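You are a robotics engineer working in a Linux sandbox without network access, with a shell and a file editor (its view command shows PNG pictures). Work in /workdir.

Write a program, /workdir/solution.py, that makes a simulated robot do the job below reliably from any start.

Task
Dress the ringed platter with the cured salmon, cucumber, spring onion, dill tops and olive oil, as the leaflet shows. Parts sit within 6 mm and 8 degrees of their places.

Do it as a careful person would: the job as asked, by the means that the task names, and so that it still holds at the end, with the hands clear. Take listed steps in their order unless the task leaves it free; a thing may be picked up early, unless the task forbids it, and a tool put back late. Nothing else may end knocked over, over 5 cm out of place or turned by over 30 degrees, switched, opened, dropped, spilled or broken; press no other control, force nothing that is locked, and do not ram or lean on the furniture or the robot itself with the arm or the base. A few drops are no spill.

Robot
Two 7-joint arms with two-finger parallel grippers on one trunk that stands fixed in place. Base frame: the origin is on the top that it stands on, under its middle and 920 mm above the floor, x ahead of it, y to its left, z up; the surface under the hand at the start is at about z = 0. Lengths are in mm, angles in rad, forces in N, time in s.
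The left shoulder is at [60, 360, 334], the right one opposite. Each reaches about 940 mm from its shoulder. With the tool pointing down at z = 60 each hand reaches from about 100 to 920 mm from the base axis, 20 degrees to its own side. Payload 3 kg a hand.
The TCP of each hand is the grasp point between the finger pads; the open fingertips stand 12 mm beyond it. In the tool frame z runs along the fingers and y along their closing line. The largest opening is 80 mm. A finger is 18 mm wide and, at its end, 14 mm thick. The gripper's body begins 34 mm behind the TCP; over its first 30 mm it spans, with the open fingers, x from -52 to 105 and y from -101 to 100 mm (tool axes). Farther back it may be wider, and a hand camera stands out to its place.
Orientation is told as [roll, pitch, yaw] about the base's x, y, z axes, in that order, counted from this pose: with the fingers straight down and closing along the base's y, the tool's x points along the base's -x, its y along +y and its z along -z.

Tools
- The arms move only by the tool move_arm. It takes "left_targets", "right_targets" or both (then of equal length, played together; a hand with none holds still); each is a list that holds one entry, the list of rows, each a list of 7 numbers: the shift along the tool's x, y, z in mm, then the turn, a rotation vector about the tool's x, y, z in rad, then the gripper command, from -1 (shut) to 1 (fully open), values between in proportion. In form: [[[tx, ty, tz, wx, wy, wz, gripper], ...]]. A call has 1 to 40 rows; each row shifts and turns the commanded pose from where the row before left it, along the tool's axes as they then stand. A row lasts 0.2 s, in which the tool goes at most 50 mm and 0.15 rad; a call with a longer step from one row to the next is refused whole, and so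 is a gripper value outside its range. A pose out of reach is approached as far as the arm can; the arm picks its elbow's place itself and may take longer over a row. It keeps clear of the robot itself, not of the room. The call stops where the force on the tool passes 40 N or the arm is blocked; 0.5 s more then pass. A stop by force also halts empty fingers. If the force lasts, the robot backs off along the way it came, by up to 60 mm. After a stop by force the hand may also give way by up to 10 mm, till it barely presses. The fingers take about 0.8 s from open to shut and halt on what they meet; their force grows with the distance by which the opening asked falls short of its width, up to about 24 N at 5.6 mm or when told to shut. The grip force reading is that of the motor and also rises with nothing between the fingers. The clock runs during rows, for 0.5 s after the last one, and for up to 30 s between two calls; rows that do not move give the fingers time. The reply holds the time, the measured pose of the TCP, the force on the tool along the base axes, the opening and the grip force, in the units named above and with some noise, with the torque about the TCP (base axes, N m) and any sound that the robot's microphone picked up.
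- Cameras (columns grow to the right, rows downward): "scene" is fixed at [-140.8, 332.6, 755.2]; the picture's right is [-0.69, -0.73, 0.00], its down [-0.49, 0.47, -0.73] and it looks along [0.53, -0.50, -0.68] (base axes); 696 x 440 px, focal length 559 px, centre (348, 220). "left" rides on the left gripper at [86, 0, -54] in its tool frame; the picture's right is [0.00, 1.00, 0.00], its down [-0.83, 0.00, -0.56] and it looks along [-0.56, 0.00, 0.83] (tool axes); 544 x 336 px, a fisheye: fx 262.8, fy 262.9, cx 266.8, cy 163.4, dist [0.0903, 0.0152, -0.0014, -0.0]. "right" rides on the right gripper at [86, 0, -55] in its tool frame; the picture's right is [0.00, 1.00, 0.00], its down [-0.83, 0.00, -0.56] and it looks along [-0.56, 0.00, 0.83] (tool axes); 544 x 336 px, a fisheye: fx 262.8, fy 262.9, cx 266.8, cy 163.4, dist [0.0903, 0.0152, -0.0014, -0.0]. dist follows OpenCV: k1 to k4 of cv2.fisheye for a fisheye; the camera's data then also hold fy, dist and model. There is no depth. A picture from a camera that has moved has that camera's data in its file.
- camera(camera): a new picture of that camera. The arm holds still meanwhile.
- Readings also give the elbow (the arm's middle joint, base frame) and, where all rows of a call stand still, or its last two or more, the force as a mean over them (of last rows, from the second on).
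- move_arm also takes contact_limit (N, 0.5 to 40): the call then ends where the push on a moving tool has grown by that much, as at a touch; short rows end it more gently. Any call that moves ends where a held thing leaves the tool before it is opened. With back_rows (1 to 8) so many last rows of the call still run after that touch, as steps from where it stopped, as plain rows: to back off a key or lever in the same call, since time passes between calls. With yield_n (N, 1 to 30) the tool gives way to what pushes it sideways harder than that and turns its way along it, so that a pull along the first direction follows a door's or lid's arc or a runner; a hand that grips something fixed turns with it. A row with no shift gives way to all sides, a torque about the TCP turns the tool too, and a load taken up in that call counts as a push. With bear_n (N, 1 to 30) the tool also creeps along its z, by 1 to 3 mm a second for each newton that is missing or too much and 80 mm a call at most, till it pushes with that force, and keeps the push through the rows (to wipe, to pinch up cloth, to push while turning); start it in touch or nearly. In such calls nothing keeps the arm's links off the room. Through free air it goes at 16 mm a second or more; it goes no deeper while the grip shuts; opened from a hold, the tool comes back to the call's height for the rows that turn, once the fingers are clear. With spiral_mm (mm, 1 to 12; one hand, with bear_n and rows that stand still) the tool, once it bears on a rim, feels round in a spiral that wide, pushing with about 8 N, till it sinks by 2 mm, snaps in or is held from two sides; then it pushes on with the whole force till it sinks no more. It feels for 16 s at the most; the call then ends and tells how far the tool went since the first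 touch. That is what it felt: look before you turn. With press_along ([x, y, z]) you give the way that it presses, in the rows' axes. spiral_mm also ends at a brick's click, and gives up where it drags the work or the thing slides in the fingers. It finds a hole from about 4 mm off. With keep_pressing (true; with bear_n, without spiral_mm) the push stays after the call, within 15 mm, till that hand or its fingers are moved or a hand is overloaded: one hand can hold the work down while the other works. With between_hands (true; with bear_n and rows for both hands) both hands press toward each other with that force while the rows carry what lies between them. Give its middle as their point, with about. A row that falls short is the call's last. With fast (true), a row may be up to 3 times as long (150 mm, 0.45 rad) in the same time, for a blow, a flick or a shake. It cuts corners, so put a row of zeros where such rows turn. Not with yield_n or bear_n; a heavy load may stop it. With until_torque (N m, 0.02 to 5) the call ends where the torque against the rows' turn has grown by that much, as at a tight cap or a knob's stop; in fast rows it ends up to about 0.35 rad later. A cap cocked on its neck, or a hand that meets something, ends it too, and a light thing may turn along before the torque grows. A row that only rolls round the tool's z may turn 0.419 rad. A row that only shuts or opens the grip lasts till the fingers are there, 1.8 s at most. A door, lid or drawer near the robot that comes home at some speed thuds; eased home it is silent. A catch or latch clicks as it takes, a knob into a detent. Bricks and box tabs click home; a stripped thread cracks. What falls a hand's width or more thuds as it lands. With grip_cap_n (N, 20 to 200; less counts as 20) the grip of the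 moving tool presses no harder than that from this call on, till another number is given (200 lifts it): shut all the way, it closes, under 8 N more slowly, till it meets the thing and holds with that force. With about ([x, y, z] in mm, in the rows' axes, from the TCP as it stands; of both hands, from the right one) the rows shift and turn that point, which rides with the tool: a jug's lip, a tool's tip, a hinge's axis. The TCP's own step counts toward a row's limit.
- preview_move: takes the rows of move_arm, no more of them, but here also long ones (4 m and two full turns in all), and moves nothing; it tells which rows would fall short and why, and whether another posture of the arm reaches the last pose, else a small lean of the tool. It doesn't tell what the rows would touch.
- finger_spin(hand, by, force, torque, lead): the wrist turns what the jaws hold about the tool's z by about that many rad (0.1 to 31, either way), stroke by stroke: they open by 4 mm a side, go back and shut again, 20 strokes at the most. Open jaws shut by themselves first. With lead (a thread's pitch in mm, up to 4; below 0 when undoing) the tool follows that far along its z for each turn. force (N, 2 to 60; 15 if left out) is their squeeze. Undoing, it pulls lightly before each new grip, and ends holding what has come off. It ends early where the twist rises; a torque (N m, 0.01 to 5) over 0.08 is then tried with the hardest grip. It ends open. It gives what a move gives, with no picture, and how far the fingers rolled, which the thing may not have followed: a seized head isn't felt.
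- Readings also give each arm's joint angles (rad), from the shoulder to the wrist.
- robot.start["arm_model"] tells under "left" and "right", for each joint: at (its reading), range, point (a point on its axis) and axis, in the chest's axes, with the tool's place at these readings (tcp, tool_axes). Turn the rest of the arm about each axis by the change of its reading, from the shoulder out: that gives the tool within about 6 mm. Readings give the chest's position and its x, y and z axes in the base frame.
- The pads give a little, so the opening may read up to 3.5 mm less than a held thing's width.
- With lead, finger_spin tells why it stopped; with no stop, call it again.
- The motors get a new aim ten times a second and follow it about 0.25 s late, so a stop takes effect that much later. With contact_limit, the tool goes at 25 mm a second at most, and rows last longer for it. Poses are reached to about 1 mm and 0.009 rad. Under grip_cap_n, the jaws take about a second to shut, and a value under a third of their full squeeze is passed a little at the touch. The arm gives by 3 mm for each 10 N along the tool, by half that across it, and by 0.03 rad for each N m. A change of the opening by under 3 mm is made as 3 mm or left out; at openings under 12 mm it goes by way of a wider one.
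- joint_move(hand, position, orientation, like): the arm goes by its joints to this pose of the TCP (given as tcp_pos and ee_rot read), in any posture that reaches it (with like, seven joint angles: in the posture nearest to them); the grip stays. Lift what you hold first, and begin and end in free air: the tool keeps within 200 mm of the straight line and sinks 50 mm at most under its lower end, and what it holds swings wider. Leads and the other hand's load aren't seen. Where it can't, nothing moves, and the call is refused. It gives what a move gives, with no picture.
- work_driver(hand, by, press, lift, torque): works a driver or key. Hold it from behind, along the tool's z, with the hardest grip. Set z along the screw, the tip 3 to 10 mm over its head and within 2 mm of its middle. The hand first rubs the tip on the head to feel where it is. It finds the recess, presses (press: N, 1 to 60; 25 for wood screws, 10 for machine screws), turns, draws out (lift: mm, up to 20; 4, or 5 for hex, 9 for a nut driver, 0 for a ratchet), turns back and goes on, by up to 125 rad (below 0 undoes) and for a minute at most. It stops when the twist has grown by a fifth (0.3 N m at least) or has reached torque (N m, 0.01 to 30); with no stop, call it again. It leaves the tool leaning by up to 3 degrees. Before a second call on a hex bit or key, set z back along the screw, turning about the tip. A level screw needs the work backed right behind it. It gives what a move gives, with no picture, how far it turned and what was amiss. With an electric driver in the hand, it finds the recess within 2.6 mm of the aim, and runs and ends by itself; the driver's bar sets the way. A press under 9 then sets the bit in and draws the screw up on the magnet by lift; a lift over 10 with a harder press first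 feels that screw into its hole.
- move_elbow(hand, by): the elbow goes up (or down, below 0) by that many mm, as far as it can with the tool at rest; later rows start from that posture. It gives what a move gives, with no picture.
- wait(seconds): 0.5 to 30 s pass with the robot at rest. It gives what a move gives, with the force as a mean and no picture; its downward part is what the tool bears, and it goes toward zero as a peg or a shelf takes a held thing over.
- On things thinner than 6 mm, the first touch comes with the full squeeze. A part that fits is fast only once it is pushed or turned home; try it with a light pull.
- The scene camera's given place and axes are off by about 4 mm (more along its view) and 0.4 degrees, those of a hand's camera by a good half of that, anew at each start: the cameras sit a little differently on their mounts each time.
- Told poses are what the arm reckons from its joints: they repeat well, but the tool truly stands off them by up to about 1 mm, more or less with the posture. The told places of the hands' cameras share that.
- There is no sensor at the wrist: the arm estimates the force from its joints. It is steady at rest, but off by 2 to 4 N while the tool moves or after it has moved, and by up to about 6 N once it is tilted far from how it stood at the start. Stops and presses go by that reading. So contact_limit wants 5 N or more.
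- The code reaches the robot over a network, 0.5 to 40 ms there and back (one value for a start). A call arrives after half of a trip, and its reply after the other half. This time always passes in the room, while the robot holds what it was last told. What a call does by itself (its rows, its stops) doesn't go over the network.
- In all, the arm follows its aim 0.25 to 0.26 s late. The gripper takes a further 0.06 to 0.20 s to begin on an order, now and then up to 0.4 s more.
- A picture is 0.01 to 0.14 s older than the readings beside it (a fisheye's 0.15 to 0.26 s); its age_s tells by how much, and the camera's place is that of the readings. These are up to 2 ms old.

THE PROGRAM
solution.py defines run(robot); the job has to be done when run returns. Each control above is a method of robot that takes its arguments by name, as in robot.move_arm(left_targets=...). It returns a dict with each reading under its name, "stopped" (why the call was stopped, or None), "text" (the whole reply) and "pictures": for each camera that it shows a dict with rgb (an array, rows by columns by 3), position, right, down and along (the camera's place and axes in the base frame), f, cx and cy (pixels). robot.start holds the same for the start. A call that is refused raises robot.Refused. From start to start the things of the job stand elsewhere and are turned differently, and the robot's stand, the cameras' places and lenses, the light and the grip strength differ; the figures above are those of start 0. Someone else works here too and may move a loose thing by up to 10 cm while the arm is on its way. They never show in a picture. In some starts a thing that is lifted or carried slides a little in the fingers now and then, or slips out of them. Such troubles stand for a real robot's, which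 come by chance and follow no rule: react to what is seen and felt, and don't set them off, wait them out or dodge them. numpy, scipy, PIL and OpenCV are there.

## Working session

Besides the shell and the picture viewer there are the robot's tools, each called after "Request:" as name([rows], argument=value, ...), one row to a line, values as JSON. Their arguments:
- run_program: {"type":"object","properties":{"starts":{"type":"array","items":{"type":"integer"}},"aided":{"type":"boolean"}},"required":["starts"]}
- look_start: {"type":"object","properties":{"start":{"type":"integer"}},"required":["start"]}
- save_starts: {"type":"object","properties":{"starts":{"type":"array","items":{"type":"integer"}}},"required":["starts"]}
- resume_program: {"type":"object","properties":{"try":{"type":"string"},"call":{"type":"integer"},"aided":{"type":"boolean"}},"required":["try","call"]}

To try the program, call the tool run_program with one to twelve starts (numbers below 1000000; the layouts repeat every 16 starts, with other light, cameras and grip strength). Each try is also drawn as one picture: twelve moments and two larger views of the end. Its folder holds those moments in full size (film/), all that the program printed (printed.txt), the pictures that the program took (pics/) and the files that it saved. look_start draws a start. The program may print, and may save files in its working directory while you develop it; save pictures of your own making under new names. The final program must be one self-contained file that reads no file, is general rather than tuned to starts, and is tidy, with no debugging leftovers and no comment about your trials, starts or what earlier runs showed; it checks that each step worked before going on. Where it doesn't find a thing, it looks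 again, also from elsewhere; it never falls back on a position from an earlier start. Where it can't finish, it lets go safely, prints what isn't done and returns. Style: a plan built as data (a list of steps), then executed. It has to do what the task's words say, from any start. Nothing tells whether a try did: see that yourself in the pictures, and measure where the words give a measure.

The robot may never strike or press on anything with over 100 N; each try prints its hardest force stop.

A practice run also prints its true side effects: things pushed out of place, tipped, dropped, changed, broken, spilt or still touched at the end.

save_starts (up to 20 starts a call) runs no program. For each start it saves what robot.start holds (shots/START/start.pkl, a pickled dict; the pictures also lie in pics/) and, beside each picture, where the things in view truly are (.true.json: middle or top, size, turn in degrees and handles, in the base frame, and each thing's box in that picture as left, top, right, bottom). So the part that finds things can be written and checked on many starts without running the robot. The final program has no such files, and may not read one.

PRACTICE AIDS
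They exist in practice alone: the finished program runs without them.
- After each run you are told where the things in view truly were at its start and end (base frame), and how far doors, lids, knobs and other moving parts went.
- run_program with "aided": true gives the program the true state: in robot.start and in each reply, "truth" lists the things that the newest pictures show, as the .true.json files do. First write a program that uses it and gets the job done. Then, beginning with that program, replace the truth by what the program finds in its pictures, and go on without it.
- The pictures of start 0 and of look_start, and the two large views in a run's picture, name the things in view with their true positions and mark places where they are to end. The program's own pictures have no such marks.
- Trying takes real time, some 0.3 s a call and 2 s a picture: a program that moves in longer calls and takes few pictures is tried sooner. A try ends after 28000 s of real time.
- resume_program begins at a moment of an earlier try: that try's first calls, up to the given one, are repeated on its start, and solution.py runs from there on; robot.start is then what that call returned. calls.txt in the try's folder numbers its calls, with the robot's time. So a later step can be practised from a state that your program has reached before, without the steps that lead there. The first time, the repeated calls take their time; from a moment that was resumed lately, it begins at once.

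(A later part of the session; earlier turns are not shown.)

Request:
run_program(starts=[304,305,306,307,308,309,310,311,312,313,314,315])

```text
start 304: the program ran to its end; ended at 1759 s after 1367 calls; force stops 0; side effects: none; picture: runs/083_start304/film.png
truly, at the start (base frame, mm): ringed platter middle [350.0, -220.0, 7.0], turned -90.0 degrees; cucumber cup middle [212.0, 59.0, 21.0], turned -90.0 degrees; salmon roll middle [254.0, -463.0, 23.0], turned -114.0 degrees; dill top middle [574.0, 72.0, 6.0], turned 127.0 degrees; cucumber ribbon curl middle [411.0, 10.0, 14.0], turned 14.0 degrees; spring onion brush middle [495.0, 38.0, 37.0], turned -90.0 degrees; cucumber cup middle [322.0, -66.0, 17.0], turned -176.0 degrees; salmon roll middle [186.0, -335.0, 14.0], turned 8.0 degrees; dill top middle [501.0, -139.0, 6.0], turned 79.0 degrees; cucumber ribbon curl middle [193.0, -112.0, 19.0], turned 158.0 degrees; spring onion brush middle [495.0, -26.0, 37.0], turned -90.0 degrees; cucumber cup middle [181.0, -247.0, 13.0], turned 95.0 degrees; salmon roll middle [469.0, -391.0, 15.0], turned 18.0 degrees; dill top middle [493.0, -328.0, 6.0], turned 35.0 degrees; cucumber ribbon curl middle [345.0, -1.0, 14.0], turned 5.0 degrees; spring onion brush middle [495.0, -90.0, 37.0], turned -90.0 degrees
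truly, at the end (base frame, mm): ringed platter middle [350.0, -220.0, 7.0], turned -90.0 degrees; cucumber cup middle [318.0, -281.0, 22.0], turned 29.0 degrees; salmon roll middle [316.0, -281.0, 33.0], turned -106.0 degrees; dill top middle [310.0, -279.0, 54.0], turned -157.0 degrees; cucumber ribbon curl middle [383.0, -280.0, 23.0], turned 0.0 degrees; spring onion brush middle [384.0, -279.0, 41.0], turned -123.0 degrees; cucumber cup middle [419.0, -218.0, 22.0], turned -133.0 degrees; salmon roll middle [317.0, -161.0, 33.0], turned 100.0 degrees; dill top middle [416.0, -220.0, 54.0], turned -132.0 degrees; cucumber ribbon curl middle [284.0, -222.0, 23.0], turned -110.0 degrees; spring onion brush middle [284.0, -222.0, 41.0], turned 55.0 degrees; cucumber cup middle [318.0, -160.0, 22.0], turned -102.0 degrees; salmon roll middle [418.0, -218.0, 33.0], turned 52.0 degrees; dill top middle [312.0, -162.0, 54.0], turned -139.0 degrees; cucumber ribbon curl middle [384.0, -162.0, 23.0], turned -39.0 degrees; spring onion brush middle [384.0, -161.0, 41.0], turned -89.0 degrees
255 views 1950 s

start 305: the program ran to its end; ended at 1380 s after 1032 calls; force stops 0; side effects: none; picture: runs/083_start305/film.png
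truly, at the start (base frame, mm): ringed platter middle [350.0, -120.0, 7.0], turned -90.0 degrees; cucumber cup middle [175.0, -95.0, 13.0], turned -100.0 degrees; salmon roll middle [248.0, -438.0, 15.0], turned 76.0 degrees; dill top middle [548.0, 189.0, 6.0], turned 168.0 degrees; cucumber ribbon curl middle [273.0, 159.0, 22.0], turned -90.0 degrees; spring onion brush middle [495.0, 138.0, 37.0], turned -90.0 degrees; cucumber cup middle [190.0, 149.0, 21.0], turned -101.0 degrees; salmon roll middle [203.0, -200.0, 15.0], turned -179.0 degrees; dill top middle [393.0, 139.0, 6.0], turned 6.0 degrees; cucumber ribbon curl middle [337.0, 94.0, 14.0], turned -174.0 degrees; spring onion brush middle [495.0, 74.0, 37.0], turned -90.0 degrees; cucumber cup middle [420.0, 41.0, 13.0], turned -56.0 degrees; salmon roll middle [242.0, -323.0, 23.0], turned -83.0 degrees; dill top middle [512.0, -203.0, 6.0], turned -102.0 degrees; cucumber ribbon curl middle [378.0, -281.0, 22.0], turned 80.0 degrees; spring onion brush middle [495.0, 10.0, 37.0], turned -90.0 degrees
truly, at the end (base frame, mm): ringed platter middle [350.0, -120.0, 7.0], turned -90.0 degrees; cucumber cup middle [318.0, -60.0, 22.0], turned 43.0 degrees; salmon roll middle [317.0, -177.0, 33.0], turned 122.0 degrees; dill top middle [313.0, -176.0, 54.0], turned 159.0 degrees; cucumber ribbon curl middle [384.0, -178.0, 23.0], turned -105.0 degrees; spring onion brush middle [384.0, -178.0, 41.0], turned -115.0 degrees; cucumber cup middle [318.0, -178.0, 22.0], turned -133.0 degrees; salmon roll middle [419.0, -120.0, 33.0], turned -147.0 degrees; dill top middle [313.0, -61.0, 54.0], turned -140.0 degrees; cucumber ribbon curl middle [384.0, -61.0, 23.0], turned -139.0 degrees; spring onion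 brush middle [282.0, -121.0, 41.0], turned -94.0 degrees; cucumber cup middle [420.0, -120.0, 22.0], turned -66.0 degrees; salmon roll middle [317.0, -60.0, 33.0], turned -149.0 degrees; dill top middle [415.0, -119.0, 54.0], turned -179.0 degrees; cucumber ribbon curl middle [281.0, -121.0, 23.0], turned 68.0 degrees; spring onion brush middle [383.0, -61.0, 41.0], turned -89.0 degrees
218 views 1564 s

start 306: the program ran to its end; ended at 1698 s after 1274 calls; force stops 0; side effects: none; picture: runs/083_start306/film.png
truly, at the start (base frame, mm): ringed platter middle [350.0, -70.0, 7.0], turned -90.0 degrees; cucumber cup middle [212.0, 209.0, 21.0], turned -90.0 degrees; salmon roll middle [175.0, -121.0, 15.0], turned 57.0 degrees; dill top middle [621.0, 189.0, 6.0], turned -107.0 degrees; cucumber ribbon curl middle [189.0, -42.0, 14.0], turned 118.0 degrees; spring onion brush middle [477.0, 207.0, 37.0], turned -88.0 degrees; cucumber cup middle [380.0, 193.0, 13.0], turned -138.0 degrees; salmon roll middle [413.0, -228.0, 14.0], turned -81.0 degrees; dill top middle [504.0, -18.0, 6.0], turned 155.0 degrees; cucumber ribbon curl middle [273.0, 145.0, 22.0], turned -20.0 degrees; spring onion brush middle [479.0, 143.0, 37.0], turned -88.0 degrees; cucumber cup middle [212.0, 81.0, 21.0], turned -40.0 degrees; salmon roll middle [495.0, -94.0, 15.0], turned 44.0 degrees; dill top middle [504.0, -151.0, 6.0], turned -12.0 degrees; cucumber ribbon curl middle [273.0, 81.0, 22.0], turned 50.0 degrees; spring onion brush middle [481.0, 79.0, 37.0], turned -88.0 degrees
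truly, at the end (base frame, mm): ringed platter middle [350.0, -70.0, 7.0], turned -90.0 degrees; cucumber cup middle [319.0, -128.0, 22.0], turned 35.0 degrees; salmon roll middle [317.0, -12.0, 33.0], turned -163.0 degrees; dill top middle [313.0, -128.0, 54.0], turned -161.0 degrees; cucumber ribbon curl middle [282.0, -70.0, 23.0], turned 86.0 degrees; spring onion brush middle [384.0, -129.0, 41.0], turned -84.0 degrees; cucumber cup middle [318.0, -10.0, 22.0], turned -154.0 degrees; salmon roll middle [319.0, -129.0, 33.0], turned 155.0 degrees; dill top middle [416.0, -73.0, 54.0], turned -140.0 degrees; cucumber ribbon curl middle [383.0, -129.0, 23.0], turned -3.0 degrees; spring onion brush middle [282.0, -70.0, 41.0], turned -103.0 degrees; cucumber cup middle [421.0, -69.0, 22.0], turned -78.0 degrees; salmon roll middle [420.0, -71.0, 33.0], turned 60.0 degrees; dill top middle [312.0, -13.0, 54.0], turned -140.0 degrees; cucumber ribbon curl middle [384.0, -11.0, 23.0], turned 24.0 degrees; spring onion brush middle [385.0, -10.0, 41.0], turned -88.0 degrees
237 views 1848 s

start 307: the program ran to its end; ended at 1502 s after 1155 calls; force stops 0; side effects: none; picture: runs/083_start307/film.png
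truly, at the start (base frame, mm): ringed platter middle [346.0, -125.0, 7.0], turned -90.0 degrees; cucumber cup middle [424.0, 61.0, 13.0], turned 153.0 degrees; salmon roll middle [481.0, -317.0, 15.0], turned -171.0 degrees; dill top middle [588.0, 167.0, 6.0], turned -166.0 degrees; cucumber ribbon curl middle [432.0, 153.0, 14.0], turned -95.0 degrees; spring onion brush middle [495.0, 138.0, 37.0], turned -90.0 degrees; cucumber cup middle [212.0, 95.0, 21.0], turned -65.0 degrees; salmon roll middle [235.0, -407.0, 23.0], turned 20.0 degrees; dill top middle [360.0, 98.0, 6.0], turned -152.0 degrees; cucumber ribbon curl middle [313.0, 158.0, 19.0], turned -178.0 degrees; spring onion brush middle [495.0, 74.0, 37.0], turned -90.0 degrees; cucumber cup middle [212.0, 31.0, 21.0], turned -40.0 degrees; salmon roll middle [316.0, -367.0, 23.0], turned -130.0 degrees; dill top middle [356.0, 30.0, 6.0], turned -147.0 degrees; cucumber ribbon curl middle [175.0, -90.0, 14.0], turned -85.0 degrees; spring onion brush middle [495.0, 10.0, 37.0], turned -90.0 degrees
truly, at the end (base frame, mm): ringed platter middle [346.0, -125.0, 7.0], turned -90.0 degrees; cucumber cup middle [416.0, -125.0, 22.0], turned 177.0 degrees; salmon roll middle [313.0, -184.0, 33.0], turned 50.0 degrees; dill top middle [308.0, -183.0, 54.0], turned -159.0 degrees; cucumber ribbon curl middle [382.0, -182.0, 23.0], turned -108.0 degrees; spring onion brush middle [382.0, -183.0, 41.0], turned -93.0 degrees; cucumber cup middle [315.0, -184.0, 22.0], turned 46.0 degrees; salmon roll middle [314.0, -65.0, 33.0], turned 112.0 degrees; dill top middle [310.0, -66.0, 54.0], turned -140.0 degrees; cucumber ribbon curl middle [279.0, -124.0, 23.0], turned 36.0 degrees; spring onion brush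 middle [279.0, -124.0, 41.0], turned -69.0 degrees; cucumber cup middle [315.0, -65.0, 22.0], turned -42.0 degrees; salmon roll middle [416.0, -125.0, 33.0], turned -89.0 degrees; dill top middle [411.0, -122.0, 54.0], turned 179.0 degrees; cucumber ribbon curl middle [379.0, -66.0, 23.0], turned -155.0 degrees; spring onion brush middle [379.0, -66.0, 41.0], turned -75.0 degrees
the salmon roll on ring 1: the fingers found nothing to hold
225 views 1693 s

start 308: the program ran to its end; ended at 1669 s after 1242 calls; force stops 0; side effects: none; picture: runs/083_start308/film.png
truly, at the start (base frame, mm): ringed platter middle [350.0, -120.0, 7.0], turned -90.0 degrees; cucumber cup middle [212.0, 159.0, 21.0], turned -90.0 degrees; salmon roll middle [172.0, -257.0, 15.0], turned -176.0 degrees; dill top middle [630.0, 136.0, 6.0], turned -85.0 degrees; cucumber ribbon curl middle [379.0, 67.0, 14.0], turned -179.0 degrees; spring onion brush middle [495.0, 138.0, 37.0], turned -90.0 degrees; cucumber cup middle [212.0, 95.0, 21.0], turned -65.0 degrees; salmon roll middle [184.0, -403.0, 15.0], turned 93.0 degrees; dill top middle [518.0, -60.0, 6.0], turned 107.0 degrees; cucumber ribbon curl middle [189.0, -140.0, 14.0], turned -68.0 degrees; spring onion brush middle [495.0, 74.0, 37.0], turned -90.0 degrees; cucumber cup middle [183.0, 3.0, 21.0], turned -160.0 degrees; salmon roll middle [271.0, -439.0, 15.0], turned 116.0 degrees; dill top middle [442.0, 192.0, 6.0], turned -34.0 degrees; cucumber ribbon curl middle [311.0, 50.0, 20.0], turned -58.0 degrees; spring onion brush middle [495.0, 10.0, 37.0], turned -90.0 degrees
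truly, at the end (base frame, mm): ringed platter middle [350.0, -120.0, 7.0], turned -90.0 degrees; cucumber cup middle [319.0, -178.0, 22.0], turned -120.0 degrees; salmon roll middle [420.0, -119.0, 33.0], turned 27.0 degrees; dill top middle [313.0, -178.0, 54.0], turned -160.0 degrees; cucumber ribbon curl middle [384.0, -60.0, 23.0], turned -175.0 degrees; spring onion brush middle [384.0, -177.0, 41.0], turned -119.0 degrees; cucumber cup middle [318.0, -60.0, 22.0], turned -88.0 degrees; salmon roll middle [318.0, -61.0, 33.0], turned -19.0 degrees; dill top middle [415.0, -120.0, 54.0], turned -140.0 degrees; cucumber ribbon curl middle [282.0, -120.0, 23.0], turned 154.0 degrees; spring onion brush middle [283.0, -120.0, 41.0], turned -85.0 degrees; cucumber cup middle [421.0, -120.0, 22.0], turned 106.0 degrees; salmon roll middle [318.0, -179.0, 33.0], turned 155.0 degrees; dill top middle [316.0, -63.0, 54.0], turned -129.0 degrees; cucumber ribbon curl middle [384.0, -178.0, 23.0], turned 128.0 degrees; spring onion brush middle [384.0, -60.0, 41.0], turned -100.0 degrees
234 views 1809 s

start 309: the program ran to its end; ended at 1460 s after 1077 calls; force stops 0; side effects: none; picture: runs/083_start309/film.png
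truly, at the start (base frame, mm): ringed platter middle [350.0, -120.0, 7.0], turned -90.0 degrees; cucumber cup middle [363.0, 144.0, 13.0], turned 175.0 degrees; salmon roll middle [179.0, -99.0, 15.0], turned 8.0 degrees; dill top middle [428.0, 150.0, 6.0], turned -105.0 degrees; cucumber ribbon curl middle [409.0, 71.0, 14.0], turned 41.0 degrees; spring onion brush middle [495.0, 138.0, 37.0], turned -90.0 degrees; cucumber cup middle [191.0, 129.0, 21.0], turned 127.0 degrees; salmon roll middle [176.0, -186.0, 15.0], turned -40.0 degrees; dill top middle [591.0, 118.0, 6.0], turned 120.0 degrees; cucumber ribbon curl middle [273.0, 95.0, 22.0], turned -20.0 degrees; spring onion brush middle [495.0, 74.0, 37.0], turned -90.0 degrees; cucumber cup middle [212.0, 31.0, 21.0], turned -40.0 degrees; salmon roll middle [514.0, -208.0, 15.0], turned 169.0 degrees; dill top middle [443.0, -309.0, 6.0], turned -94.0 degrees; cucumber ribbon curl middle [273.0, 31.0, 22.0], turned 50.0 degrees; spring onion brush middle [495.0, 10.0, 37.0], turned -90.0 degrees
truly, at the end (base frame, mm): ringed platter middle [350.0, -120.0, 7.0], turned -90.0 degrees; cucumber cup middle [318.0, -62.0, 22.0], turned -172.0 degrees; salmon roll middle [317.0, -64.0, 33.0], turned 29.0 degrees; dill top middle [312.0, -64.0, 54.0], turned -140.0 degrees; cucumber ribbon curl middle [383.0, -62.0, 23.0], turned 91.0 degrees; spring onion brush middle [384.0, -180.0, 41.0], turned -124.0 degrees; cucumber cup middle [319.0, -179.0, 22.0], turned 63.0 degrees; salmon roll middle [319.0, -180.0, 33.0], turned -15.0 degrees; dill top middle [314.0, -179.0, 54.0], turned -160.0 degrees; cucumber ribbon curl middle [384.0, -179.0, 23.0], turned -23.0 degrees; spring onion brush middle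 [282.0, -121.0, 41.0], turned -84.0 degrees; cucumber cup middle [421.0, -120.0, 22.0], turned -80.0 degrees; salmon roll middle [419.0, -121.0, 33.0], turned 176.0 degrees; dill top middle [415.0, -118.0, 54.0], turned -179.0 degrees; cucumber ribbon curl middle [282.0, -121.0, 23.0], turned -10.0 degrees; spring onion brush middle [384.0, -62.0, 41.0], turned -79.0 degrees
218 views 1600 s

start 310: the program ran to its end; ended at 1644 s after 1268 calls; force stops 0; side effects: none; picture: runs/083_start310/film.png
truly, at the start (base frame, mm): ringed platter middle [350.0, -320.0, 7.0], turned -90.0 degrees; cucumber cup middle [193.0, -296.0, 13.0], turned -80.0 degrees; salmon roll middle [304.0, -565.0, 23.0], turned 128.0 degrees; dill top middle [425.0, -144.0, 6.0], turned -48.0 degrees; cucumber ribbon curl middle [357.0, -138.0, 14.0], turned -79.0 degrees; spring onion brush middle [509.0, -48.0, 37.0], turned -89.0 degrees; cucumber cup middle [173.0, -83.0, 19.0], turned 103.0 degrees; salmon roll middle [186.0, -406.0, 15.0], turned -117.0 degrees; dill top middle [433.0, -51.0, 6.0], turned 95.0 degrees; cucumber ribbon curl middle [342.0, -58.0, 14.0], turned 106.0 degrees; spring onion brush middle [510.0, -112.0, 37.0], turned -89.0 degrees; cucumber cup middle [174.0, -162.0, 20.0], turned -74.0 degrees; salmon roll middle [495.0, -596.0, 15.0], turned -75.0 degrees; dill top middle [527.0, -269.0, 6.0], turned 154.0 degrees; cucumber ribbon curl middle [273.0, -169.0, 22.0], turned 50.0 degrees; spring onion brush middle [511.0, -176.0, 37.0], turned -89.0 degrees
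truly, at the end (base frame, mm): ringed platter middle [350.0, -320.0, 7.0], turned -90.0 degrees; cucumber cup middle [319.0, -378.0, 22.0], turned -112.0 degrees; salmon roll middle [317.0, -260.0, 33.0], turned -168.0 degrees; dill top middle [313.0, -261.0, 54.0], turned -140.0 degrees; cucumber ribbon curl middle [385.0, -261.0, 23.0], turned -111.0 degrees; spring onion brush middle [386.0, -378.0, 41.0], turned -132.0 degrees; cucumber cup middle [318.0, -259.0, 22.0], turned 95.0 degrees; salmon roll middle [420.0, -319.0, 33.0], turned -53.0 degrees; dill top middle [313.0, -379.0, 54.0], turned -160.0 degrees; cucumber ribbon curl middle [385.0, -379.0, 23.0], turned 72.0 degrees; spring onion brush middle [282.0, -319.0, 41.0], turned -90.0 degrees; cucumber cup middle [419.0, -320.0, 22.0], turned -63.0 degrees; salmon roll middle [318.0, -380.0, 33.0], turned -156.0 degrees; dill top middle [415.0, -320.0, 54.0], turned -150.0 degrees; cucumber ribbon curl middle [281.0, -320.0, 23.0], turned -165.0 degrees; spring onion brush middle [385.0, -261.0, 41.0], turned -98.0 degrees
the cucumber cup on ring 1: the right arm refused a move: it found no way there; nothing moved
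the cucumber cup on ring 5: the right arm refused a move: it found no way there; nothing moved
the dill top on ring 5: it has shifted in the fingers
248 views 1870 s

start 311: the program ran to its end; ended at 1529 s after 1145 calls; force stops 0; side effects: none; picture: runs/083_start311/film.png
truly, at the start (base frame, mm): ringed platter middle [350.0, -120.0, 7.0], turned -90.0 degrees; cucumber cup middle [212.0, 159.0, 21.0], turned -90.0 degrees; salmon roll middle [425.0, -298.0, 14.0], turned 92.0 degrees; dill top middle [506.0, 168.0, 41.0], turned -94.0 degrees; cucumber ribbon curl middle [341.0, 154.0, 14.0], turned -17.0 degrees; spring onion brush middle [506.0, 139.0, 37.0], turned -93.0 degrees; cucumber cup middle [212.0, 95.0, 21.0], turned -65.0 degrees; salmon roll middle [498.0, -376.0, 15.0], turned 55.0 degrees; dill top middle [434.0, 158.0, 6.0], turned 5.0 degrees; cucumber ribbon curl middle [418.0, 63.0, 14.0], turned -52.0 degrees; spring onion brush middle [503.0, 76.0, 37.0], turned -93.0 degrees; cucumber cup middle [187.0, -82.0, 13.0], turned -96.0 degrees; salmon roll middle [502.0, -220.0, 15.0], turned -72.0 degrees; dill top middle [598.0, 103.0, 6.0], turned -131.0 degrees; cucumber ribbon curl middle [175.0, -183.0, 14.0], turned 128.0 degrees; spring onion brush middle [499.0, 12.0, 37.0], turned -93.0 degrees
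truly, at the end (base frame, mm): ringed platter middle [350.0, -120.0, 7.0], turned -90.0 degrees; cucumber cup middle [319.0, -178.0, 22.0], turned -147.0 degrees; salmon roll middle [316.0, -61.0, 33.0], turned -148.0 degrees; dill top middle [311.0, -63.0, 54.0], turned -132.0 degrees; cucumber ribbon curl middle [384.0, -179.0, 23.0], turned -112.0 degrees; spring onion brush middle [384.0, -179.0, 41.0], turned 31.0 degrees; cucumber cup middle [318.0, -61.0, 22.0], turned -54.0 degrees; salmon roll middle [318.0, -178.0, 33.0], turned 93.0 degrees; dill top middle [416.0, -119.0, 54.0], turned 179.0 degrees; cucumber ribbon curl middle [384.0, -61.0, 23.0], turned -9.0 degrees; spring onion brush middle [282.0, -121.0, 41.0], turned -140.0 degrees; cucumber cup middle [421.0, -120.0, 22.0], turned -101.0 degrees; salmon roll middle [420.0, -120.0, 33.0], turned -68.0 degrees; dill top middle [314.0, -176.0, 54.0], turned 170.0 degrees; cucumber ribbon curl middle [284.0, -120.0, 23.0], turned -51.0 degrees; spring onion brush middle [385.0, -61.0, 41.0], turned -83.0 degrees
231 views 1725 s

start 312: the program ran to its end; ended at 1501 s after 1130 calls; force stops 0; side effects: none; picture: runs/083_start312/film.png
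truly, at the start (base frame, mm): ringed platter middle [350.0, -170.0, 7.0], turned -90.0 degrees; cucumber cup middle [203.0, 76.0, 21.0], turned 11.0 degrees; salmon roll middle [191.0, -461.0, 19.0], turned -120.0 degrees; dill top middle [512.0, -97.0, 6.0], turned 22.0 degrees; cucumber ribbon curl middle [620.0, 89.0, 14.0], turned 120.0 degrees; spring onion brush middle [498.0, 112.0, 37.0], turned -88.0 degrees; cucumber cup middle [425.0, -1.0, 13.0], turned 41.0 degrees; salmon roll middle [510.0, -307.0, 15.0], turned 73.0 degrees; dill top middle [391.0, 90.0, 6.0], turned 115.0 degrees; cucumber ribbon curl middle [304.0, 36.0, 22.0], turned -94.0 degrees; spring onion brush middle [500.0, 48.0, 37.0], turned -88.0 degrees; cucumber cup middle [175.0, -147.0, 13.0], turned -26.0 degrees; salmon roll middle [454.0, -426.0, 15.0], turned 60.0 degrees; dill top middle [501.0, -185.0, 6.0], turned -20.0 degrees; cucumber ribbon curl middle [188.0, -270.0, 14.0], turned -155.0 degrees; spring onion brush middle [503.0, -16.0, 37.0], turned -88.0 degrees
truly, at the end (base frame, mm): ringed platter middle [350.0, -170.0, 7.0], turned -90.0 degrees; cucumber cup middle [319.0, -229.0, 22.0], turned 142.0 degrees; salmon roll middle [317.0, -230.0, 33.0], turned -100.0 degrees; dill top middle [314.0, -114.0, 54.0], turned -129.0 degrees; cucumber ribbon curl middle [383.0, -229.0, 23.0], turned 52.0 degrees; spring onion brush middle [385.0, -229.0, 41.0], turned -104.0 degrees; cucumber cup middle [421.0, -170.0, 22.0], turned 41.0 degrees; salmon roll middle [419.0, -170.0, 33.0], turned 86.0 degrees; dill top middle [313.0, -229.0, 54.0], turned -160.0 degrees; cucumber ribbon curl middle [383.0, -111.0, 23.0], turned -150.0 degrees; spring onion brush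 middle [282.0, -170.0, 41.0], turned 43.0 degrees; cucumber cup middle [319.0, -111.0, 22.0], turned 88.0 degrees; salmon roll middle [319.0, -112.0, 33.0], turned 83.0 degrees; dill top middle [415.0, -168.0, 54.0], turned 180.0 degrees; cucumber ribbon curl middle [282.0, -170.0, 23.0], turned -28.0 degrees; spring onion brush middle [383.0, -110.0, 41.0], turned -103.0 degrees
226 views 1657 s

start 313: the program ran to its end; ended at 1711 s after 1242 calls; force stops 0; side effects: none; picture: runs/083_start313/film.png
truly, at the start (base frame, mm): ringed platter middle [350.0, -220.0, 7.0], turned -90.0 degrees; cucumber cup middle [212.0, 59.0, 21.0], turned -90.0 degrees; salmon roll middle [510.0, -367.0, 15.0], turned -37.0 degrees; dill top middle [598.0, 102.0, 6.0], turned 103.0 degrees; cucumber ribbon curl middle [389.0, -32.0, 14.0], turned 86.0 degrees; spring onion brush middle [495.0, 38.0, 37.0], turned -90.0 degrees; cucumber cup middle [176.0, -227.0, 13.0], turned -109.0 degrees; salmon roll middle [191.0, -299.0, 15.0], turned -73.0 degrees; dill top middle [466.0, 70.0, 22.0], turned 31.0 degrees; cucumber ribbon curl middle [313.0, -13.0, 19.0], turned 60.0 degrees; spring onion brush middle [495.0, -26.0, 37.0], turned -90.0 degrees; cucumber cup middle [212.0, -69.0, 21.0], turned -40.0 degrees; salmon roll middle [277.0, -538.0, 14.0], turned -179.0 degrees; dill top middle [596.0, 14.0, 6.0], turned -180.0 degrees; cucumber ribbon curl middle [516.0, -184.0, 14.0], turned 109.0 degrees; spring onion brush middle [495.0, -90.0, 37.0], turned -90.0 degrees
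truly, at the end (base frame, mm): ringed platter middle [350.0, -220.0, 7.0], turned -90.0 degrees; cucumber cup middle [318.0, -278.0, 22.0], turned 53.0 degrees; salmon roll middle [421.0, -219.0, 33.0], turned -16.0 degrees; dill top middle [312.0, -278.0, 54.0], turned -160.0 degrees; cucumber ribbon curl middle [385.0, -161.0, 23.0], turned 62.0 degrees; spring onion brush middle [383.0, -277.0, 41.0], turned -112.0 degrees; cucumber cup middle [421.0, -219.0, 22.0], turned 60.0 degrees; salmon roll middle [318.0, -159.0, 33.0], turned -61.0 degrees; dill top middle [314.0, -158.0, 54.0], turned 175.0 degrees; cucumber ribbon curl middle [283.0, -220.0, 23.0], turned 65.0 degrees; spring onion brush middle [284.0, -220.0, 41.0], turned 98.0 degrees; cucumber cup middle [318.0, -160.0, 22.0], turned -30.0 degrees; salmon roll middle [317.0, -279.0, 33.0], turned -142.0 degrees; dill top middle [416.0, -220.0, 54.0], turned -139.0 degrees; cucumber ribbon curl middle [383.0, -278.0, 23.0], turned 125.0 degrees; spring onion brush middle [386.0, -161.0, 41.0], turned -110.0 degrees
the olive oil dish on the middle ring: no clear way for the right arm
the olive oil dish on the middle ring: no clear way for the right arm
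the salmon roll on ring 5: it has slipped out of the fingers
241 views 1899 s

start 314: the program ran to its end; ended at 1587 s after 1187 calls; force stops 0; side effects: none; picture: runs/083_start314/film.png
truly, at the start (base frame, mm): ringed platter middle [350.0, -120.0, 7.0], turned -90.0 degrees; cucumber cup middle [269.0, 145.0, 21.0], turned 144.0 degrees; salmon roll middle [500.0, -216.0, 15.0], turned -93.0 degrees; dill top middle [624.0, 143.0, 6.0], turned -67.0 degrees; cucumber ribbon curl middle [348.0, 132.0, 14.0], turned 114.0 degrees; spring onion brush middle [506.0, 143.0, 37.0], turned -88.0 degrees; cucumber cup middle [168.0, 8.0, 18.0], turned 116.0 degrees; salmon roll middle [354.0, -317.0, 23.0], turned 173.0 degrees; dill top middle [418.0, 124.0, 6.0], turned 13.0 degrees; cucumber ribbon curl middle [516.0, -99.0, 14.0], turned 142.0 degrees; spring onion brush middle [509.0, 79.0, 37.0], turned -88.0 degrees; cucumber cup middle [186.0, -146.0, 13.0], turned -37.0 degrees; salmon roll middle [490.0, -289.0, 15.0], turned -11.0 degrees; dill top middle [403.0, 64.0, 6.0], turned -83.0 degrees; cucumber ribbon curl middle [271.0, 55.0, 22.0], turned 34.0 degrees; spring onion brush middle [511.0, 15.0, 37.0], turned -88.0 degrees
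truly, at the end (base frame, mm): ringed platter middle [350.0, -120.0, 7.0], turned -90.0 degrees; cucumber cup middle [319.0, -179.0, 22.0], turned 85.0 degrees; salmon roll middle [420.0, -119.0, 33.0], turned -77.0 degrees; dill top middle [314.0, -180.0, 54.0], turned -150.0 degrees; cucumber ribbon curl middle [384.0, -179.0, 23.0], turned 56.0 degrees; spring onion brush middle [385.0, -180.0, 41.0], turned -84.0 degrees; cucumber cup middle [319.0, -62.0, 22.0], turned 118.0 degrees; salmon roll middle [318.0, -64.0, 33.0], turned 90.0 degrees; dill top middle [313.0, -65.0, 54.0], turned -139.0 degrees; cucumber ribbon curl middle [385.0, -61.0, 23.0], turned 122.0 degrees; spring onion brush middle [284.0, -120.0, 41.0], turned -103.0 degrees; cucumber cup middle [421.0, -120.0, 22.0], turned 62.0 degrees; salmon roll middle [319.0, -180.0, 33.0], turned 13.0 degrees; dill top middle [416.0, -116.0, 54.0], turned -180.0 degrees; cucumber ribbon curl middle [283.0, -120.0, 23.0], turned 15.0 degrees; spring onion brush middle [385.0, -60.0, 41.0], turned -81.0 degrees
226 views 1745 s

start 315: the program ran to its end; ended at 1527 s after 1160 calls; force stops 0; side effects: none; picture: runs/083_start315/film.png
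truly, at the start (base frame, mm): ringed platter middle [350.0, -220.0, 7.0], turned -90.0 degrees; cucumber cup middle [196.0, 31.0, 21.0], turned -169.0 degrees; salmon roll middle [350.0, -542.0, 14.0], turned 3.0 degrees; dill top middle [573.0, 15.0, 6.0], turned 115.0 degrees; cucumber ribbon curl middle [353.0, 33.0, 14.0], turned -81.0 degrees; spring onion brush middle [495.0, 38.0, 37.0], turned -90.0 degrees; cucumber cup middle [276.0, 9.0, 21.0], turned 78.0 degrees; salmon roll middle [171.0, -457.0, 15.0], turned 14.0 degrees; dill top middle [440.0, -62.0, 6.0], turned 118.0 degrees; cucumber ribbon curl middle [200.0, -157.0, 14.0], turned 91.0 degrees; spring onion brush middle [495.0, -26.0, 37.0], turned -90.0 degrees; cucumber cup middle [362.0, -41.0, 13.0], turned 128.0 degrees; salmon roll middle [462.0, -452.0, 15.0], turned -171.0 degrees; dill top middle [423.0, 42.0, 6.0], turned 20.0 degrees; cucumber ribbon curl middle [273.0, -69.0, 22.0], turned 50.0 degrees; spring onion brush middle [495.0, -90.0, 37.0], turned -90.0 degrees
truly, at the end (base frame, mm): ringed platter middle [350.0, -220.0, 7.0], turned -90.0 degrees; cucumber cup middle [318.0, -279.0, 22.0], turned -113.0 degrees; salmon roll middle [317.0, -280.0, 33.0], turned 151.0 degrees; dill top middle [313.0, -280.0, 54.0], turned -166.0 degrees; cucumber ribbon curl middle [384.0, -279.0, 23.0], turned -150.0 degrees; spring onion brush middle [384.0, -278.0, 41.0], turned -83.0 degrees; cucumber cup middle [319.0, -161.0, 22.0], turned -3.0 degrees; salmon roll middle [318.0, -163.0, 33.0], turned 117.0 degrees; dill top middle [416.0, -222.0, 54.0], turned -130.0 degrees; cucumber ribbon curl middle [281.0, -220.0, 23.0], turned 119.0 degrees; spring onion brush middle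 [281.0, -222.0, 41.0], turned 98.0 degrees; cucumber cup middle [420.0, -219.0, 22.0], turned 112.0 degrees; salmon roll middle [418.0, -219.0, 33.0], turned -137.0 degrees; dill top middle [313.0, -164.0, 54.0], turned -141.0 degrees; cucumber ribbon curl middle [385.0, -163.0, 23.0], turned 69.0 degrees; spring onion brush middle [385.0, -162.0, 41.0], turned -99.0 degrees
232 views 1674 s
```

```bash
cd /workdir/dev; ls; ls src; wc -l src/*.py; for s in 310 313 307; do echo == $s; grep -n -i "not done\|may not" ../runs/083_start$s/dev.txt ../runs/083_start$s/printed.txt; cat ../runs/083_start$s/printed.txt | head -20; done; ls ../runs | tail -15
```

```text
base.py
c.sh
cam.py
d.sh
data.py
e.py
ed.py
endv.py
fake.py
final_073.py
ins.py
k.sh
kin0.py
kin1.py
lib.py
lost.py
m.npy
mk.sh
mont.py
old_trace.py
pd.py
pv.py
reg.pkl
reg2.pkl
reg3.pkl
rl.py
s.py
s41.py
s42.py
s43.py
s44.py
s5.py
s6.py
s7.py
s8.py
show.py
sim.py
sq.pkl
src
src_067
src_069
src_072
t1.py
t10.py
t101.py
t102.py
t103.py
t104.py
t105.py
t106.py
t107.py
t108.py
t109.py
t11.py
t110.py
t111.py
t112.py
t113.py
t114.py
t115.py
t116.py
t117.py
t118.py
t119.py
t12.py
t120.py
t121.py
t122.py
t123.py
t124.py
t125.py
t126.py
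t127.py
t128.py
t129.py
t13.py
t130.py
t131.py
t132.py
t133.py
t134.py
t135.py
t136.py
t137.py
t138.py
t139.py
t14.py
t140.py
t141.py
t142.py
t143.py
t144.py
t145.py
t146.py
t147.py
t148.py
t149.py
t15.py
t150.py
t151.py
t16.py
t17.py
t18.py
t19.py
t2.py
t20.py
t21.py
t22.py
t23.py
t24.py
t25.py
t26.py
t27.py
t28.py
t29.py
t3.py
t30.py
t31.py
t32.py
t33.py
t34.py
t35.py
t36.py
t37.py
t38.py
t39.py
t4.py
t40.py
t41.py
t42.py
t43.py
t44.py
t45.py
t46.py
t47.py
t48.py
t5.py
t50.py
t51.py
t52.py
t53.py
t54.py
t55.py
t56.py
t57.py
t58.py
t59.py
t6.py
t60.py
t61.py
t62.py
t63.py
t64.py
t65.py
t66.py
t67.py
t68.py
t69.py
t7.py
t70.py
t71.py
t72.py
t73.py
t74.py
t75.py
t76.py
t77.py
t78.py
t79.py
t8.py
t80.py
t80b.py
t81.py
t82.py
t83.py
t84.py
t85.py
t86.py
t87.py
t88.py
t89.py
t9.py
t90.py
t91.py
t92.py
t93.py
t94.py
t95.py
t96.py
t97.py
tmpl.pkl
topmap.py
ver.py
x.sh
x_ab.py
x_back.py
x_cal.py
x_cal2.py
x_collect.py
x_cup.py
x_dev.py
x_dill.py
x_exp.py
x_push.py
x_soft.py
x_wrong.py
00_head.py
10_geom.py
20_chain.py
30_scene.py
40_view.py
50_counter.py
52_fit.py
54_detect.py
60_arm.py
70_grasp.py
80_lookout.py
85_cook.py
    24 src/00_head.py
   109 src/10_geom.py
   150 src/20_chain.py
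   214 src/30_scene.py
   145 src/40_view.py
   168 src/50_counter.py
   154 src/52_fit.py
   365 src/54_detect.py
   377 src/60_arm.py
   287 src/70_grasp.py
   204 src/80_lookout.py
   462 src/85_cook.py
  2659 total
== 310
the cucumber cup on ring 1: the right arm refused a move: it found no way there; nothing moved
the cucumber cup on ring 5: the right arm refused a move: it found no way there; nothing moved
the dill top on ring 5: it has shifted in the fingers
248 views 1870 s
== 313
the olive oil dish on the middle ring: no clear way for the right arm
the olive oil dish on the middle ring: no clear way for the right arm
the salmon roll on ring 5: it has slipped out of the fingers
241 views 1899 s
== 307
the salmon roll on ring 1: the fingers found nothing to hold
225 views 1693 s
081_start276
081_start278
081_start288
083_start304
083_start305
083_start306
083_start307
083_start308
083_start309
083_start310
083_start311
083_start312
083_start313
083_start314
083_start315
```

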